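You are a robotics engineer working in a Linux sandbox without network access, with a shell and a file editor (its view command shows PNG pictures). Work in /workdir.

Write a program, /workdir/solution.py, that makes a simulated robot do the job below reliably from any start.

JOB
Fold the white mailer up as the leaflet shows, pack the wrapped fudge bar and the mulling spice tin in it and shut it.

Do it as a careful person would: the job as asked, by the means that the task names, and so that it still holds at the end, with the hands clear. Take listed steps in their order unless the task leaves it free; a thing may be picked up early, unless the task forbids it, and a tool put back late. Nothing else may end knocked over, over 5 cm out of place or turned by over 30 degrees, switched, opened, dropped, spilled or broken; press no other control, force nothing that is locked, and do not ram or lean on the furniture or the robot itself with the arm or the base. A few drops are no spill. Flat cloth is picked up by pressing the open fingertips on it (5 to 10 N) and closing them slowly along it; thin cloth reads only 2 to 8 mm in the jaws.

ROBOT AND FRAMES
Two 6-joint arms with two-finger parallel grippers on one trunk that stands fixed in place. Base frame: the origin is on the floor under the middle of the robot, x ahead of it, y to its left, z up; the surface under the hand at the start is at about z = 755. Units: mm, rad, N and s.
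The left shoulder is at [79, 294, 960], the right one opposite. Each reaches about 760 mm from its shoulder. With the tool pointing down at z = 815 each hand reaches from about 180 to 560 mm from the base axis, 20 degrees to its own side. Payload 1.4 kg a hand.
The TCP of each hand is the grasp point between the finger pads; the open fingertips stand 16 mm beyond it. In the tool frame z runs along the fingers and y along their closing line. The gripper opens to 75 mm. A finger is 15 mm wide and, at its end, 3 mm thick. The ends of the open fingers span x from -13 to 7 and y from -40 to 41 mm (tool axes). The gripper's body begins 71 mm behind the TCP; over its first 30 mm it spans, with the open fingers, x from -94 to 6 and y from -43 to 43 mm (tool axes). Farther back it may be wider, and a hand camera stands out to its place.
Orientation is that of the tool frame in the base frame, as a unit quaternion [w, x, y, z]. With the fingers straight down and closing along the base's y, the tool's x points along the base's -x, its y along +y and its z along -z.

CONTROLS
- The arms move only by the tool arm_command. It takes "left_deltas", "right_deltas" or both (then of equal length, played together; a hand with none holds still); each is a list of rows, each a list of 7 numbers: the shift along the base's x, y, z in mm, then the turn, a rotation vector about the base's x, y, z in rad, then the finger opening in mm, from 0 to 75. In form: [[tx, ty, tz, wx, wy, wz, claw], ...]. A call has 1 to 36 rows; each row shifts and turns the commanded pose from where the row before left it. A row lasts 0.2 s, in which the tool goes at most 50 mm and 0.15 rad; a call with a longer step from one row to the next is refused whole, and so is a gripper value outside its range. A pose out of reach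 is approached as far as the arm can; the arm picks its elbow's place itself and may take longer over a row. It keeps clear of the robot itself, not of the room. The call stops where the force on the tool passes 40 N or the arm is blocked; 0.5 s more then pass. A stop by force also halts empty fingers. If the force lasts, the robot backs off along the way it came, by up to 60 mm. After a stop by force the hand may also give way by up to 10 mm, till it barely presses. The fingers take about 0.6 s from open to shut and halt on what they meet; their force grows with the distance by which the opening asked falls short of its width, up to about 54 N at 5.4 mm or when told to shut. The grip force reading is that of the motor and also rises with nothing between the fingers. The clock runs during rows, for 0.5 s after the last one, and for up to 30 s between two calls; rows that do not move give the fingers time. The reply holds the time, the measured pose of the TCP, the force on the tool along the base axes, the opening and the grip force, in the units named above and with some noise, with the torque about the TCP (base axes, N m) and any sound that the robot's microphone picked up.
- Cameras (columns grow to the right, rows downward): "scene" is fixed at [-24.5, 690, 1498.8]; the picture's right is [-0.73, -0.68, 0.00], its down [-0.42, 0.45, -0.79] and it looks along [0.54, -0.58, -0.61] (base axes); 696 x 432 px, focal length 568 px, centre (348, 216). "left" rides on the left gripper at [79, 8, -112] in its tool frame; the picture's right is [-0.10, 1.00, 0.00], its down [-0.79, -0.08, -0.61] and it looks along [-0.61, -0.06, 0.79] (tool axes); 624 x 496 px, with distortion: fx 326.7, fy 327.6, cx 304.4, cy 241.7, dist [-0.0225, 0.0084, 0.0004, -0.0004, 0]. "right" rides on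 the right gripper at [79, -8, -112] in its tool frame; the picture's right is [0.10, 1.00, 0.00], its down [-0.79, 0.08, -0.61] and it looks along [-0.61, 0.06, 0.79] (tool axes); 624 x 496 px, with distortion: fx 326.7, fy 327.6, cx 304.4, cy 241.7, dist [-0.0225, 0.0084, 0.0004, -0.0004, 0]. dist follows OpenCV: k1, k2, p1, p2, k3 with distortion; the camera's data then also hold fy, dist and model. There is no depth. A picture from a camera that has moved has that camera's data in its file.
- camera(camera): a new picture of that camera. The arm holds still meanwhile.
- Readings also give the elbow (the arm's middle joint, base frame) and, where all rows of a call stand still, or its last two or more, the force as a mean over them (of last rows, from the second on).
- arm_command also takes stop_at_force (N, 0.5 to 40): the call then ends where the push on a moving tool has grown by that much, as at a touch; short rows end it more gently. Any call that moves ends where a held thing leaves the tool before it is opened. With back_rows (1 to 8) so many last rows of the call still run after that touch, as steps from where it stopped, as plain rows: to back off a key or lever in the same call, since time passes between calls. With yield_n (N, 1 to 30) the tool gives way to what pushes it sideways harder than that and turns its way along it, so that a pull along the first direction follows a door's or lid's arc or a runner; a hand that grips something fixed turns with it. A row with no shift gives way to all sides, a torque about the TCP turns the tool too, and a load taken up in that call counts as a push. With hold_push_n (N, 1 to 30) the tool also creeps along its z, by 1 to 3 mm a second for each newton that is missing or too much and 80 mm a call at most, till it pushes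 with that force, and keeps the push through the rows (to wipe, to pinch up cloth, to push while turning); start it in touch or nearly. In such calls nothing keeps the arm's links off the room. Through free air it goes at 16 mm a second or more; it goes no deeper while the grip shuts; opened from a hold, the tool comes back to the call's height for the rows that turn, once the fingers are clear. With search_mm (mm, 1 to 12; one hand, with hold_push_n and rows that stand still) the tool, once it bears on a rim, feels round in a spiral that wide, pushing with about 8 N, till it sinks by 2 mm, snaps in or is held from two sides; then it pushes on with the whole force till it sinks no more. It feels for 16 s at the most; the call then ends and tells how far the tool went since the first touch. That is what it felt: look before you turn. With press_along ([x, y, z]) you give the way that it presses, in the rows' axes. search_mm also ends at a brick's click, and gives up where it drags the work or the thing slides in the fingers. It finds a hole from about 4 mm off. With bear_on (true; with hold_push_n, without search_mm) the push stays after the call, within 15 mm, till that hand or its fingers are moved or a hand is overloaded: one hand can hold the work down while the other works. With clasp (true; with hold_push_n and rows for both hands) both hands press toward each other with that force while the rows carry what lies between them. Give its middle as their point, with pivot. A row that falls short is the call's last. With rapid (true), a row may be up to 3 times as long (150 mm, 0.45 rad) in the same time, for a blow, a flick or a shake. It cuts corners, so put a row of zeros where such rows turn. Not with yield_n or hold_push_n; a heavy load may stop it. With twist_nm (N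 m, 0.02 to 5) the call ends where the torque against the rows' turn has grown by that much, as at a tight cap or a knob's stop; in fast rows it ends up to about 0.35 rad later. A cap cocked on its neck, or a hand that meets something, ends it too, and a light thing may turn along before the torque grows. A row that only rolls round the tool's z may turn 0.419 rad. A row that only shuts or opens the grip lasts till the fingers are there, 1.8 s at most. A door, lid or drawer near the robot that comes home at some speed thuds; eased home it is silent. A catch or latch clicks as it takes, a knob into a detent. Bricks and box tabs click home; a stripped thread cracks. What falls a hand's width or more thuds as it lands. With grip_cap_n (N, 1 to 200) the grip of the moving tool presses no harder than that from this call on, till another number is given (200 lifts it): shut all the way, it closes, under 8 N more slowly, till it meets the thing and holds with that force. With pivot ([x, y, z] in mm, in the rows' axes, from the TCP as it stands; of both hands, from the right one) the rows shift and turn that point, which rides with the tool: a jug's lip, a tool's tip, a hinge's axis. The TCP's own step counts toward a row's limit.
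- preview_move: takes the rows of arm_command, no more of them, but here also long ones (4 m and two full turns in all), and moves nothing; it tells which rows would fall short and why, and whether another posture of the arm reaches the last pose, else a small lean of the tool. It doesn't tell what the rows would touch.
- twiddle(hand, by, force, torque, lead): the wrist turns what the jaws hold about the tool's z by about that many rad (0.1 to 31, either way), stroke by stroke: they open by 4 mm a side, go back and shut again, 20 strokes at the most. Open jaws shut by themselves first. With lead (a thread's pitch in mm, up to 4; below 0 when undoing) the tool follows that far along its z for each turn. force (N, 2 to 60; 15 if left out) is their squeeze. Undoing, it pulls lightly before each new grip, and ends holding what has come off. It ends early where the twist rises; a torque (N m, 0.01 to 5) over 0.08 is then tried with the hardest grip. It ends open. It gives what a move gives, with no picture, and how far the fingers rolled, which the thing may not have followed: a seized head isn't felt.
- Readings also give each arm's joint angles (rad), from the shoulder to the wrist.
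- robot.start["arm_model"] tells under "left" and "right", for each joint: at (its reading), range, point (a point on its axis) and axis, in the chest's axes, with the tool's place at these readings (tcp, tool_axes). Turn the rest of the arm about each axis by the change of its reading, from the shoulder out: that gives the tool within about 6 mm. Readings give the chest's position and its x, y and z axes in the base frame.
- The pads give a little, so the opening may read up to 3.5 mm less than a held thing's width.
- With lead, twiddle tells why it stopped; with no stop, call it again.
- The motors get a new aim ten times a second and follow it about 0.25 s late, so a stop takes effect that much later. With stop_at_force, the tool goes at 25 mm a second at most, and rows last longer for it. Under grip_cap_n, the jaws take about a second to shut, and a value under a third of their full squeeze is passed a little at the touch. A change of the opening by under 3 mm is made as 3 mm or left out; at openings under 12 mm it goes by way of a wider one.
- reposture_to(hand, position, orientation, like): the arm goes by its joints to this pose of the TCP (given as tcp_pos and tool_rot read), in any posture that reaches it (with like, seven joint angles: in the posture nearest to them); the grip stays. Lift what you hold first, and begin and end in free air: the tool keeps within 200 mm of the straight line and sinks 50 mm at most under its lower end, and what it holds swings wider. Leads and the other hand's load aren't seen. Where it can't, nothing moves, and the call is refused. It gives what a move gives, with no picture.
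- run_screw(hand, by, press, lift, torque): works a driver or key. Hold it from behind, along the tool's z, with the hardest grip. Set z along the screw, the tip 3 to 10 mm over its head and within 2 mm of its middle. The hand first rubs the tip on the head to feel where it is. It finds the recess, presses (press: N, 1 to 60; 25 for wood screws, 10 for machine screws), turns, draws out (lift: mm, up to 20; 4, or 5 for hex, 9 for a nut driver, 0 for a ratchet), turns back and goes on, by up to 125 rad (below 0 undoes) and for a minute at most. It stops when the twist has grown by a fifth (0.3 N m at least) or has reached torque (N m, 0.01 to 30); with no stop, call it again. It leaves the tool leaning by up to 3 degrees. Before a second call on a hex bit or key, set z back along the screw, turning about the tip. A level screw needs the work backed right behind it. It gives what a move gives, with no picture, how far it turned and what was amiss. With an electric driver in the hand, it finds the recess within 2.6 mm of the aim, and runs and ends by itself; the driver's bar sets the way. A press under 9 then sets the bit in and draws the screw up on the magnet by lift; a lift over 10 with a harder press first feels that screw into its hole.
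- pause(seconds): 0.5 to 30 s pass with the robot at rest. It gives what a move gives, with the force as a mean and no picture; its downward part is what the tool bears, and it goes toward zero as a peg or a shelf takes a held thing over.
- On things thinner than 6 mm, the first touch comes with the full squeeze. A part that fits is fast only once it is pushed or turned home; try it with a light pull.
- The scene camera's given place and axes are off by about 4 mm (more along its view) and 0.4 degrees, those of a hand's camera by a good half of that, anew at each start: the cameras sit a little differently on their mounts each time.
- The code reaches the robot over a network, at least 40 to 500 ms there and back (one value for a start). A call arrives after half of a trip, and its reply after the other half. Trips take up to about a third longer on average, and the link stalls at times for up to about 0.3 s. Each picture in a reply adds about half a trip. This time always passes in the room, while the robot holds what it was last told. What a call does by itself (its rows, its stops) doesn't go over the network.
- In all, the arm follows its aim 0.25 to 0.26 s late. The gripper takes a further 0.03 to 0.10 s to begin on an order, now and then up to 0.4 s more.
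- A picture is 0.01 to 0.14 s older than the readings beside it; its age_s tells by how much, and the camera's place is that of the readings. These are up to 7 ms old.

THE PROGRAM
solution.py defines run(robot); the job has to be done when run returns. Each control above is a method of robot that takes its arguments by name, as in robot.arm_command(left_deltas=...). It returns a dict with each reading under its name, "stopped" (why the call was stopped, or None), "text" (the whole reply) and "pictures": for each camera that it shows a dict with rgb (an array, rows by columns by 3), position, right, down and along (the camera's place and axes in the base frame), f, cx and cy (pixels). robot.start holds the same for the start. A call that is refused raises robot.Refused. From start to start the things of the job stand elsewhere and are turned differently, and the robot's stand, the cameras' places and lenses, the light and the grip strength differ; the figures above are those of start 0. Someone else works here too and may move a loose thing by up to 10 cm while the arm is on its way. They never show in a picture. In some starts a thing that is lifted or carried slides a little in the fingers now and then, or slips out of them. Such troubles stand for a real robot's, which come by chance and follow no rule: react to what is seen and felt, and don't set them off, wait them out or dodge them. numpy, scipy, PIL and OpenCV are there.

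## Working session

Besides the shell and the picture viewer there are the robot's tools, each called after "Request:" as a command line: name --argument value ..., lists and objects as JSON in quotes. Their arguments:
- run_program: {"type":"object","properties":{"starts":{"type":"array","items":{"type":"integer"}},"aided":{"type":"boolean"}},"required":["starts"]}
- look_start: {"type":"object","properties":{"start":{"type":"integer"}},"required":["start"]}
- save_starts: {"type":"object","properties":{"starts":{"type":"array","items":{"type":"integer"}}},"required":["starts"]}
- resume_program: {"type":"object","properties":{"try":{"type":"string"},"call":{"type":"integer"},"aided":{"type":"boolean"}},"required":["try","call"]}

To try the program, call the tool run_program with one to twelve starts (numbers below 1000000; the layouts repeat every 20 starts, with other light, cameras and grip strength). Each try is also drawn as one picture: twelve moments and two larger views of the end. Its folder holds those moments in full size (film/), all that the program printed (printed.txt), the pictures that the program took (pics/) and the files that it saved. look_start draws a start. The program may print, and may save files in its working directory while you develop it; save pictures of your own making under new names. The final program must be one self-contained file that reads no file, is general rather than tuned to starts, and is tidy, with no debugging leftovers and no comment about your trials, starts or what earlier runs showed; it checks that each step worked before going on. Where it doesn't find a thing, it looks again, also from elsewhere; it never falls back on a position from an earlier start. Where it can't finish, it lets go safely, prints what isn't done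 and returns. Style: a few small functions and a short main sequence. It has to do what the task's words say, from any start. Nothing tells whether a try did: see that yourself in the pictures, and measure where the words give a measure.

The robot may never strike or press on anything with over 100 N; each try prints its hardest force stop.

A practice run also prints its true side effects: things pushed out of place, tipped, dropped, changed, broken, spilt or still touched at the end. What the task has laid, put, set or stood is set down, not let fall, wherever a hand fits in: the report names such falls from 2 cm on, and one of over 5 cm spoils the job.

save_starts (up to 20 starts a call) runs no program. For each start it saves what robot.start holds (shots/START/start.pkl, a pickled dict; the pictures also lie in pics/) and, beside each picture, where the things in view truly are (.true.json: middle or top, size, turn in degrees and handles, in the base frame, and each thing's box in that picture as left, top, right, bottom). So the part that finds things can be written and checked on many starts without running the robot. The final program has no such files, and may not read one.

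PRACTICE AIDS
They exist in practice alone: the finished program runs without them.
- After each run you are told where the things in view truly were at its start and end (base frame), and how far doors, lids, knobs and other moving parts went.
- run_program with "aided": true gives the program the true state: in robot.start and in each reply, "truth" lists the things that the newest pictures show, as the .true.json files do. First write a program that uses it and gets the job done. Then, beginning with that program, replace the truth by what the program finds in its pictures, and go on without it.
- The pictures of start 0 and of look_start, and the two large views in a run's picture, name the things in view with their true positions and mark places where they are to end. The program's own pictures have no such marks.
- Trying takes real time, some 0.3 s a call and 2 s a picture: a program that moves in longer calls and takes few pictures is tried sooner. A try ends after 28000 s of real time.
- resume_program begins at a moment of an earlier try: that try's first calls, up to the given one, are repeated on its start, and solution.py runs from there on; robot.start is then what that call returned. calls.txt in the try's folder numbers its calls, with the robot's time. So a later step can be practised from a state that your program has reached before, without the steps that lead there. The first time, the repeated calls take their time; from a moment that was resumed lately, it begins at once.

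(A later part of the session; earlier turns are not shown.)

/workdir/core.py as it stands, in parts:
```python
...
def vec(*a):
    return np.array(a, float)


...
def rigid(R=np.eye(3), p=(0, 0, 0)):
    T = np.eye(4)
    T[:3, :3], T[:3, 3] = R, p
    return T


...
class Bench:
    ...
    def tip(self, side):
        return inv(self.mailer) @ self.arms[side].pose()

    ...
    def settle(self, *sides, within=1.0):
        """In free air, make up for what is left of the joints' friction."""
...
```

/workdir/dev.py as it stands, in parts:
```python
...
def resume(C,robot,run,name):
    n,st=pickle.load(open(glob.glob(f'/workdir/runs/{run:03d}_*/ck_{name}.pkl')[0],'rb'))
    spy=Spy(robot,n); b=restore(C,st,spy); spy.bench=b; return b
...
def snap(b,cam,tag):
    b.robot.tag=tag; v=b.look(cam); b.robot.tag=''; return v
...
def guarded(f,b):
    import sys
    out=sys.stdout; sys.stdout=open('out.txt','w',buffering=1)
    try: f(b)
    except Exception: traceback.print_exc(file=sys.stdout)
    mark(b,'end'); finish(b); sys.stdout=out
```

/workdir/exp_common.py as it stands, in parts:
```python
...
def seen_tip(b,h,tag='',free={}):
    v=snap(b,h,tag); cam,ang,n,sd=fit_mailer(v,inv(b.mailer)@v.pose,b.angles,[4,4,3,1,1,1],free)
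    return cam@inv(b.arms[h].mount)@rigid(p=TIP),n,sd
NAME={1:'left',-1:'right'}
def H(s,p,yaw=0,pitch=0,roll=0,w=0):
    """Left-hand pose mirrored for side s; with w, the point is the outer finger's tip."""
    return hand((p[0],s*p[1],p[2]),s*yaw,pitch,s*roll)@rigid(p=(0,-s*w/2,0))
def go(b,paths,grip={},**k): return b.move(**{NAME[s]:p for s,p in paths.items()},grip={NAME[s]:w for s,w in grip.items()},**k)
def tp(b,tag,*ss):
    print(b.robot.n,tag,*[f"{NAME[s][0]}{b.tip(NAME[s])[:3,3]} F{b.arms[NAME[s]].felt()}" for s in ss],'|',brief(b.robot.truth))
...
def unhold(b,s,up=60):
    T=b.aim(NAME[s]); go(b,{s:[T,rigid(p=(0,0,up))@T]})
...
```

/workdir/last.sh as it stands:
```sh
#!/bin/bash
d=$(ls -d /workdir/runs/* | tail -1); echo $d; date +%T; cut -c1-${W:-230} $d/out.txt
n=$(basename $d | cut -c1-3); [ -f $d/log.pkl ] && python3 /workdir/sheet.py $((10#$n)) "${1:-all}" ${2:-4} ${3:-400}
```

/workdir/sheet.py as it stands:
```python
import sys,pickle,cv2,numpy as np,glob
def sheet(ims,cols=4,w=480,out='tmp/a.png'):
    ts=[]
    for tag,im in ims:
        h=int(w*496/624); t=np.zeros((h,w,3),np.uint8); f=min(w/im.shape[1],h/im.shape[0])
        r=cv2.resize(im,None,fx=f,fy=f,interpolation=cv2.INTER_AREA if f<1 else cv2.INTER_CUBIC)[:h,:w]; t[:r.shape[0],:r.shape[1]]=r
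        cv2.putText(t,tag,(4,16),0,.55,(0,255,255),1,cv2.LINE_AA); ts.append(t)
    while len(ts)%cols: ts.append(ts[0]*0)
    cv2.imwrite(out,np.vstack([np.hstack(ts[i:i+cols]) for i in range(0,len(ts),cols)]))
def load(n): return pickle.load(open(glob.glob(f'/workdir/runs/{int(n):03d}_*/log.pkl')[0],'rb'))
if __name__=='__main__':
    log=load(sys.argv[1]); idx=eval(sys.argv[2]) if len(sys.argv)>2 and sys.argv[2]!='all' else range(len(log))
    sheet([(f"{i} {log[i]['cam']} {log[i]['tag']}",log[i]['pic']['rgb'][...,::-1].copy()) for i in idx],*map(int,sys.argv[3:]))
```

```bash
cd /workdir && W=300 ./last.sh all 4 400
```

```text
/workdir/runs/019_start1
19:28:14
50 under r[ 182.5 -115.4    7.7] F[ 0.7  1.6 -1.4] | M[325.0, 80.0, 756.0] y-90.0 t0 RW=21
51 7 r[ 178.4 -113.2    8.1] F[ 0.4  0.6 -0. ] | M[325.0, 80.0, 756.0] y-90.0 t0 RW=23
52 12 r[ 176.9 -109.8   19.9] F[ 0.4  0.6 -0.1] | M[325.0, 80.0, 756.0] y-90.0 t0 back=2 lid=1 RW=32
53 18 r[ 174.1 -108.8   30.6] F[0.4 0.4 0.4] | M[325.0, 80.0, 756.0] y-90.0 t0 back=5 lid=2 RW=35
54 24 r[ 169.3 -107.8   42. ] F[0.3 0.2 0.6] | M[325.0, 80.0, 756.0] y-90.0 t0 back=8 lid=4 RW=38
55 30 r[ 165.2 -106.2   52.7] F[ 0.  -0.3  1. ] | M[325.0, 80.0, 756.0] y-90.0 t0 back=10 lid=5 RW=43
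57 38 r[ 157.6 -106.3   65.7] F[-0.4 -0.2  1.2] | M[325.0, 80.0, 756.0] y-90.0 t0 back=14 lid=7 RW=47
58 45 r[ 148.  -100.7   85.6] F[-0.3  0.2  0.5] | M[325.0, 80.0, 756.0] y-90.0 t0 RW=23
59 60 r[118.9 -96.7 104.2] F[-0.2 -0.   0.1] | M[325.0, 80.0, 756.0] y-90.0 t0 RW=23
61 75 r[ 87.1 -84.5 113.4] F[ 0.2  0.  -0.7] | M[325.0, 80.0, 756.0] y-90.0 t0 RW=23
62 90 r[ 56.4 -70.8 103.5] F[ 0.3  0.5 -1. ] | M[325.0, 80.0, 756.0] y-90.0 t0 RW=23
63 100 r[ 41.6 -60.4  92.9] F[ 0.2  0.1 -1. ] | M[325.0, 80.0, 756.0] y-90.0 t0 RW=23
65 off r[ 140.5 -149.8   57.4] F[ 0.2  0.7 -0.5] | M[325.0, 80.0, 756.0] y-90.0 t0 RW=23
MARK end call 66 t 103.1
```

```bash
cd /workdir && cat > solution.py <<'E'
import sys; sys.path.insert(0,'/workdir')
from exp_common import *
def main(b):
    s=-1; h=NAME[s]; R=-48
    def U(a,r,y,under=3):
        t=np.radians(a); return H(s,(54+r*np.cos(t)+under*np.sin(t),y,r*np.sin(t)-under*np.cos(t)+1.5),0,0,R)
    go(b,{s:[H(s,(180,150,30),0,0,R),H(s,(180,140,9),0,0,R)]},{s:0}); b.settle(NAME[s]); T,n,sd=seen_tip(b,h,'pre',{'right wing':10}); print(T[:3,3],b.tip(h)[:3,3],n)
    for y in(114,100,90,80):
        go(b,{s:[H(s,(180,y,4),0,0,R)]},step=6); tp(b,f'under {y}',s)
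    snap(b,h,'in')
    for a,r,y in((8,126,76),(16,124,72),(24,120,68),(35,116,65),(45,112,62),(60,105,60),(75,95,60),(90,85,60),(100,80,60)):
        go(b,{s:[U(a,r,y)]},step=6); tp(b,f'{a}',s)
        if a in(35,60,100): snap(b,'scene',f'{a}')
    go(b,{s:[U(80,85,60),U(60,95,60),U(45,100,65),U(35,100,150)]},step=15); tp(b,'off',s); snap(b,'scene','off')
def run(robot): guarded(main,resume(C,robot,18,'wing'))
E
```

```text
(no output)
```

Request:
resume_program --try "018_start1" --call 45 --aided true

```text
start 1: the program ran to its end; ended at 105 s after 24 calls; force stops 0; side effects: gift box is still touched; picture: runs/020_start1/film.png
truly, at the start (base frame, mm): white mailer middle [325.0, 80.0, 756.0], turned -90.0 degrees; wrapped fudge bar middle [493.0, 380.0, 764.0], turned 13.0 degrees; white mailer inside top [329.0, 80.0, 758.0], turned -90.0 degrees; mulling spice tin middle [490.0, -304.0, 764.0], turned -168.0 degrees; white mailer left inner wall middle [325.0, 266.0, 756.0], turned to 0.0 degrees (shut 90.0, open 0.0); white mailer left wall top middle [325.0, 233.0, 756.0], turned to 0.0 degrees (shut 90.0, open 0.0); white mailer right inner wall middle [325.0, -106.0, 756.0], turned to 0.0 degrees (shut 90.0, open 0.0); white mailer left front ear middle [242.0, 189.0, 756.0], turned to -0.0 degrees (shut 90.0, open 0.0); white mailer left outer wall middle [325.0, 199.0, 756.0], turned to -0.0 degrees (shut 90.0, open 0.0); white mailer right wall top middle [325.0, -73.0, 756.0], turned to 0.0 degrees (shut 90.0, open 0.0); white mailer left back ear middle [408.0, 189.0, 756.0], turned to 0.0 degrees (shut 90.0, open 0.0); white mailer right outer wall middle [325.0, -39.0, 756.0], turned to -0.0 degrees (shut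 90.0, open 0.0)
truly, at the end (base frame, mm): white mailer middle [326.0, 81.0, 756.0], turned -89.0 degrees; wrapped fudge bar middle [493.0, 380.0, 764.0], turned 13.0 degrees; white mailer inside top [330.0, 81.0, 758.0], turned -89.0 degrees; mulling spice tin middle [490.0, -304.0, 764.0], turned -168.0 degrees; white mailer right lid wing middle [469.0, -14.0, 830.0], turned to 30.9 degrees (shut 90.0, open 0.0); white mailer front wall middle [242.0, 80.0, 757.0], turned to 0.0 degrees (shut 90.0, open 0.0); white mailer left outer wall middle [324.0, 200.0, 757.0], turned to 0.0 degrees (shut 90.0, open 0.0); white mailer right back ear middle [405.0, -27.0, 773.0], turned to 0.0 degrees (shut 90.0, open 0.0); white mailer back wall middle [405.0, 82.0, 774.0], turned to 33.8 degrees (shut 90.0, open 0.0); white mailer left front ear middle [241.0, 188.0, 757.0], turned to 0.0 degrees (shut 90.0, open 0.0); white mailer left back ear middle [403.0, 190.0, 773.0], turned to 0.1 degrees (shut 90.0, open 0.0); white mailer left wall top middle [324.0, 233.0, 757.0], turned to -0.0 degrees (shut 90.0, open 0.0); white mailer left inner wall middle [324.0, 267.0, 757.0], turned to -0.0 degrees (shut 90.0, open 0.0); white mailer right outer wall middle [327.0, -38.0, 757.0], turned to 0.0 degrees (shut 90.0, open 0.0); white mailer right wall top middle [328.0, -72.0, 757.0], turned to -0.0 degrees (shut 90.0, open 0.0); white mailer right inner wall middle [328.0, -106.0, 757.0], turned to -0.0 degrees (shut 90.0, open 0.0)
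truly, parts that move: white mailer left inner wall turns from 90 (shut) to 0 (open) degrees: 0 at the start, 0 to 0 on the way, -0 at the end; white mailer left wall top turns from 90 (shut) to 0 (open) degrees: 0 at the start, 0 to 0 on the way, -0 at the end; white mailer right inner wall turns from 90 (shut) to 0 (open) degrees: 0 at the start, 0 to 0 on the way, -0 at the end; white mailer left front ear turns from 90 (shut) to 0 (open) degrees: -0 at the start, -0 to -0 on the way, 0 at the end; white mailer left outer wall turns from 90 (shut) to 0 (open) degrees: -0 at the start, -0 to -0 on the way, 0 at the end; white mailer right wall top turns from 90 (shut) to 0 (open) degrees: 0 at the start, 0 to 0 on the way, -0 at the end; white mailer left back ear turns from 90 (shut) to 0 (open) degrees: 0 at the start, 0 to 0.1 on the way, 0.1 at the end; white mailer right outer wall turns from 90 (shut) to 0 (open) degrees: -0 at the start, -0 to -0 on the way, 0 at the end
```

```bash
cd /workdir && W=300 ./last.sh all 3 440
```

```text
/workdir/runs/020_start1
19:30:23
[ 182.3 -142.9    6.8] [ 180.2 -140.2    8.9] 190
51 under 114 r[ 182.1 -116.2    5.5] F[ 0.6  1.4 -1. ] | M[325.0, 80.0, 756.0] y-90.0 t0 RW=20
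52 under 100 r[ 182.8 -106.7    4.7] F[ 0.1  2.1 -1.1] | M[325.0, 80.0, 756.0] y-90.0 t0 RW=28
53 under 90 r[183.6 -97.2   4.5] F[ 0.2  2.3 -1.1] | M[325.0, 80.0, 756.0] y-90.0 t0 RW=39
54 under 80 r[184.2 -87.8   4.2] F[ 0.2  2.5 -1.2] | M[325.0, 80.0, 756.0] y-90.0 t0 RW=48
56 8 r[181.  -83.6   8.4] F[-0.1  0.8  0.2] | M[325.0, 80.0, 756.0] y-90.0 t0 back=1 RW=54
57 16 r[176.1 -81.1  21.9] F[0.2 1.3 0.7] | M[325.0, 80.0, 756.0] y-90.0 t0 back=5 lid=2 RW=58
58 24 r[169.6 -81.3  33.8] F[-0.2  2.2  1. ] | M[325.0, 80.0, 756.0] y-90.0 t0 back=10 lid=4 RW=58
59 35 r[159.9 -81.9  48.7] F[-1.   2.4  1.4] | M[325.0, 80.0, 756.0] y-90.0 t0 back=16 lid=7 RW=58
61 45 r[150.5 -81.8  63.7] F[-1.8  3.5  0.9] | M[325.0, 80.0, 756.0] y-90.0 t0 back=24 lid=8 RW=57
62 60 r[131.  -80.8  81. ] F[-2.5  4.8 -0.2] | M[325.0, 80.0, 756.0] y-90.0 t0 back=38 lid=8 RW=55
64 75 r[101.2 -74.9  86.6] F[-2.5  4.  -0.4] | M[325.0, 80.0, 756.0] y-90.0 t0 back=58 lid=8 RW=42
65 90 r[ 85.2 -74.7  91.9] F[-3.3  6.2 -3.6] | M[325.0, 80.0, 756.0] y-90.0 t0 back=68 lid=8 RW=33
66 100 r[ 66.2 -74.8  82.9] F[-2.7  6.3 -3.4] | M[325.0, 80.0, 756.0] y-90.0 t0 back=80 lid=5 RW=32
68 off r[ 139.7 -149.1   57. ] F[-0.2 -0.2  0.1] | M[326.0, 81.0, 756.0] y-89.0 t0 back=34 lid=1 RW=31
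MARK end call 69 t 104.4
```

View /workdir/tmp/a.png

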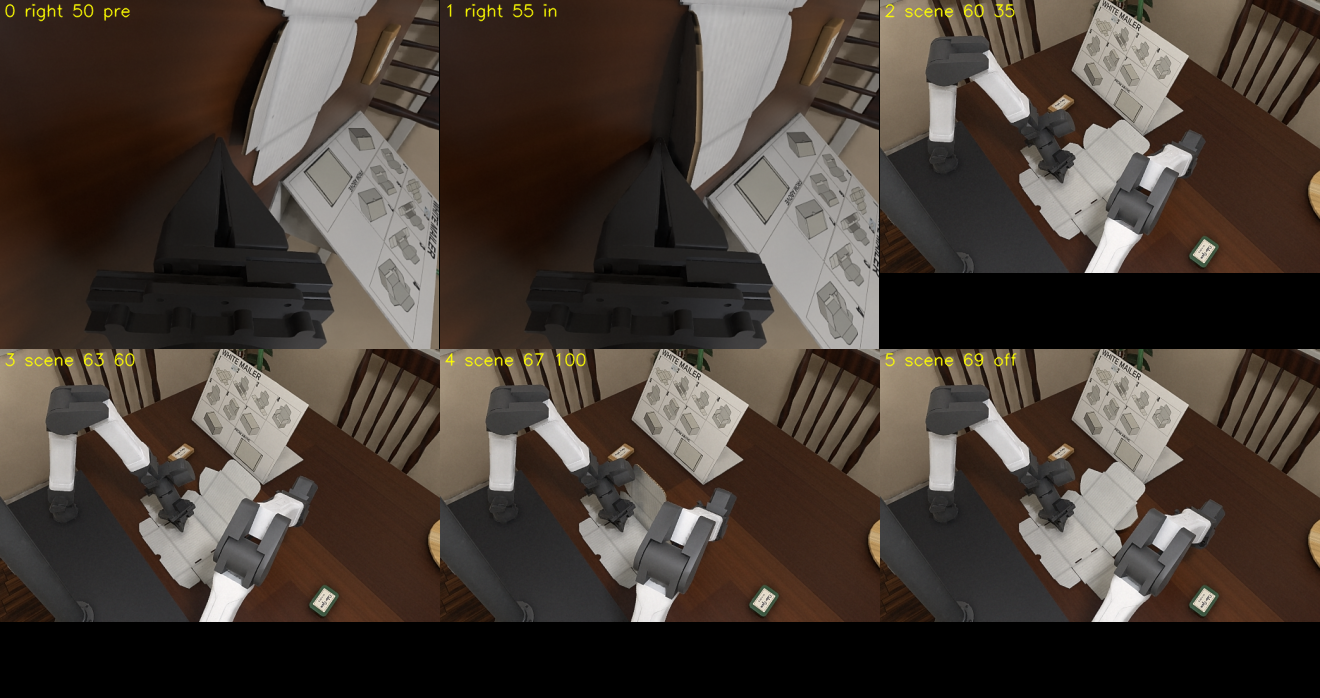

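```bash
cd /workdir && cat > solution.py <<'E'
import sys; sys.path.insert(0,'/workdir')
from exp_common import *
def main(b):
    s=-1; h=NAME[s]; R=-48; r=74
    def U(a,y=78,rest=0,rad=0,under=2):
        t=np.radians(a); T=H(s,(54+r*np.cos(t)+under*np.sin(t),y,r*np.sin(t)-under*np.cos(t)+3),0,0,R)
        f=max(0,5.5*min(a-rest,.3*a+12)+70*np.cos(t))/r
        return T,vec(-f*np.sin(t)-rad*np.cos(t),-s*1,f*np.cos(t)-rad*np.sin(t))
    go(b,{s:[H(s,(130,150,30),0,0,R),H(s,(130,128,9),0,0,R)]},{s:0}); b.settle(NAME[s])
    go(b,{s:[H(s,(130,120,5),0,0,R),(H(s,(129,84,5),0,0,R),(0,-s*1.5,0))]},step=6); tp(b,'in',s); snap(b,h,'in')
    for a in(10,20,35,50,65,80):
        go(b,{s:[U(a-5),U(a)]},step=5); tp(b,f'{a}',s)
    snap(b,'scene','80')
    go(b,{s:[U(a,rest=44) for a in(70,60,50,40)]},step=8); tp(b,'down',s)
    unhold(b,-s); T=H(-s,(0,175,3),-90,35)
    go(b,{-s:[rigid(p=(0,0,50))@T,rigid(p=(0,0,7))@T]},{-s:75}); go(b,{-s:[T,(T,(0,0,-24))]},step=5); tp(b,'hold',s,-s)
    for a in(60,80,95,110,125,140):
        go(b,{s:[U(a-10,74,44),U(a,74,44)]},step=5); tp(b,f'{a}',s)
    snap(b,'scene','140')
    go(b,{s:[U(a,74,85) for a in(125,110,95,80,70)]+[U(65,150,85)[0]]},step=12); tp(b,'off',s); snap(b,'scene','off')
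def run(robot): guarded(main,resume(C,robot,18,'wing'))
E
```

```text
(no output)
```

Request:
resume_program --try "018_start1" --call 45 --aided true

```text
start 1: the program ran to its end; ended at 119 s after 26 calls; force stops 0; side effects: gift box left inner is still touched; picture: runs/021_start1/film.png
truly, at the start (base frame, mm): white mailer middle [325.0, 80.0, 756.0], turned -90.0 degrees; wrapped fudge bar middle [493.0, 380.0, 764.0], turned 13.0 degrees; white mailer inside top [329.0, 80.0, 758.0], turned -90.0 degrees; mulling spice tin middle [490.0, -304.0, 764.0], turned -168.0 degrees; white mailer left inner wall middle [325.0, 266.0, 756.0], turned to 0.0 degrees (shut 90.0, open 0.0); white mailer left wall top middle [325.0, 233.0, 756.0], turned to 0.0 degrees (shut 90.0, open 0.0); white mailer right inner wall middle [325.0, -106.0, 756.0], turned to 0.0 degrees (shut 90.0, open 0.0); white mailer left front ear middle [242.0, 189.0, 756.0], turned to -0.0 degrees (shut 90.0, open 0.0); white mailer left outer wall middle [325.0, 199.0, 756.0], turned to -0.0 degrees (shut 90.0, open 0.0); white mailer right wall top middle [325.0, -73.0, 756.0], turned to 0.0 degrees (shut 90.0, open 0.0); white mailer left back ear middle [408.0, 189.0, 756.0], turned to 0.0 degrees (shut 90.0, open 0.0); white mailer right outer wall middle [325.0, -39.0, 756.0], turned to -0.0 degrees (shut 90.0, open 0.0)
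truly, at the end (base frame, mm): white mailer middle [330.0, 84.0, 757.0], turned -85.0 degrees; wrapped fudge bar middle [493.0, 380.0, 764.0], turned 13.0 degrees; white mailer inside top [334.0, 84.0, 758.0], turned -85.0 degrees; mulling spice tin middle [490.0, -304.0, 764.0], turned -168.0 degrees; white mailer left inner wall middle [314.0, 270.0, 756.0], turned to 0.8 degrees (shut 90.0, open 0.0); white mailer left wall top middle [317.0, 236.0, 756.0], turned to -0.7 degrees (shut 90.0, open 0.0); white mailer left outer wall middle [320.0, 203.0, 756.0], turned to -0.0 degrees (shut 90.0, open 0.0); white mailer left back ear middle [404.0, 199.0, 757.0], turned to 0.1 degrees (shut 90.0, open 0.0); white mailer right back ear middle [422.0, -17.0, 757.0], turned to 0.1 degrees (shut 90.0, open 0.0); white mailer right inner wall middle [346.0, -101.0, 757.0], turned to -0.0 degrees (shut 90.0, open 0.0); white mailer right wall top middle [343.0, -68.0, 757.0], turned to -0.0 degrees (shut 90.0, open 0.0); white mailer left front ear middle [238.0, 185.0, 757.0], turned to 0.1 degrees (shut 90.0, open 0.0); white mailer right outer wall middle [340.0, -35.0, 757.0], turned to 0.0 degrees (shut 90.0, open 0.0); white mailer right lid wing middle [506.0, 0.0, 764.0], turned to 18.0 degrees (shut 90.0, open 0.0); white mailer left lid wing middle [489.0, 197.0, 757.0], turned to 0.2 degrees (shut 90.0, open 0.0); white mailer back wall middle [414.0, 91.0, 757.0], turned to -0.0 degrees (shut 90.0, open 0.0)
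truly, parts that move: white mailer left inner wall turns from 90 (shut) to 0 (open) degrees: 0 at the start, 0 to 0.8 on the way, 0.8 at the end; white mailer left wall top turns from 90 (shut) to 0 (open) degrees: 0 at the start, -0.7 to 0 on the way, -0.7 at the end; white mailer right inner wall turns from 90 (shut) to 0 (open) degrees: 0 at the start, 0 to 0 on the way, -0 at the end; white mailer left front ear turns from 90 (shut) to 0 (open) degrees: -0 at the start, -0 to 0.1 on the way, 0.1 at the end; white mailer left outer wall turns from 90 (shut) to 0 (open) degrees: -0 at the start, -0 to 0.1 on the way, -0 at the end; white mailer right wall top turns from 90 (shut) to 0 (open) degrees: 0 at the start, 0 to 0 on the way, -0 at the end; white mailer left back ear turns from 90 (shut) to 0 (open) degrees: 0 at the start, 0 to 0.1 on the way, 0.1 at the end; white mailer right outer wall turns from 90 (shut) to 0 (open) degrees: -0 at the start, -0 to -0 on the way, 0 at the end
```

```bash
cd /workdir && W=300 ./last.sh all 4 400
```

```text
/workdir/runs/021_start1
19:33:32
50 in r[135.7 -90.6   6.6] F[-0.7  3.9 -1.1] | M[330.0, 84.0, 756.0] y-85.0 t0 RW=17
52 10 r[128.2 -81.7  15.6] F[-0.1  2.8  0.5] | M[330.0, 84.0, 756.0] y-85.0 t0 back=1 RW=32
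53 20 r[119.8 -72.   34. ] F[0.2 0.8 1. ] | M[330.0, 84.0, 756.0] y-85.0 t0 RW=18
54 35 r[105.8 -71.   53.8] F[0.5 0.7 0. ] | M[330.0, 84.0, 756.0] y-85.0 t0 RW=18
55 50 r[ 93.6 -69.9  67.7] F[-0.2 -0.2  0. ] | M[330.0, 84.0, 756.0] y-85.0 t0 RW=18
56 65 r[ 75.1 -70.3  76.7] F[-0.1  0.1 -0.3] | M[330.0, 84.0, 756.0] y-85.0 t0 RW=18
57 80 r[ 52.5 -72.3  80.2] F[-0.2 -0.3 -0.4] | M[330.0, 84.0, 756.0] y-85.0 t0 RW=18
59 down r[106.1 -73.8  52.3] F[ 0.3 -0.2  0. ] | M[330.0, 84.0, 756.0] y-85.0 t0 RW=18
62 hold r[107.3 -73.5  52.3] F[ 0.4 -0.1  0. ] l[ -4.8 177.    0.6] F[ -0.2   0.  -22.6] | M[330.0, 84.0, 757.0] y-85.0 t0 LI=1 RW=18
63 60 r[ 86.7 -67.7  71.9] F[-0.3 -0.5 -0.1] | M[330.0, 84.0, 757.0] y-85.0 t0 LI=1 LT=-1 RW=18
64 80 r[ 52.8 -69.   80. ] F[-0.3  0.  -0.5] | M[330.0, 84.0, 757.0] y-85.0 t0 LI=1 LT=-1 RW=18
65 95 r[ 33.1 -69.8  78.4] F[ 0.1  0.2 -0.7] | M[330.0, 84.0, 757.0] y-85.0 t0 LI=1 LT=-1 RW=18
66 110 r[ 13.2 -72.1  70.9] F[-0.1 -0.  -0.3] | M[330.0, 84.0, 757.0] y-85.0 t0 LI=1 LT=-1
67 125 r[ -3.9 -75.6  59.6] F[-0.   0.7 -1. ] | M[330.0, 84.0, 757.0] y-85.0 t0 LI=1 LT=-1
68 140 r[-17.4 -77.4  42.5] F[-0.  -0.5  0. ] | M[330.0, 84.0, 757.0] y-85.0 t0 LI=1 LT=-1
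70 off r[  90.8 -148.8   70.2] F[-0.1  0.2 -0. ] | M[330.0, 84.0, 757.0] y-85.0 t0 LI=1 LT=-1 RW=18
MARK end call 71 t 118.5
```

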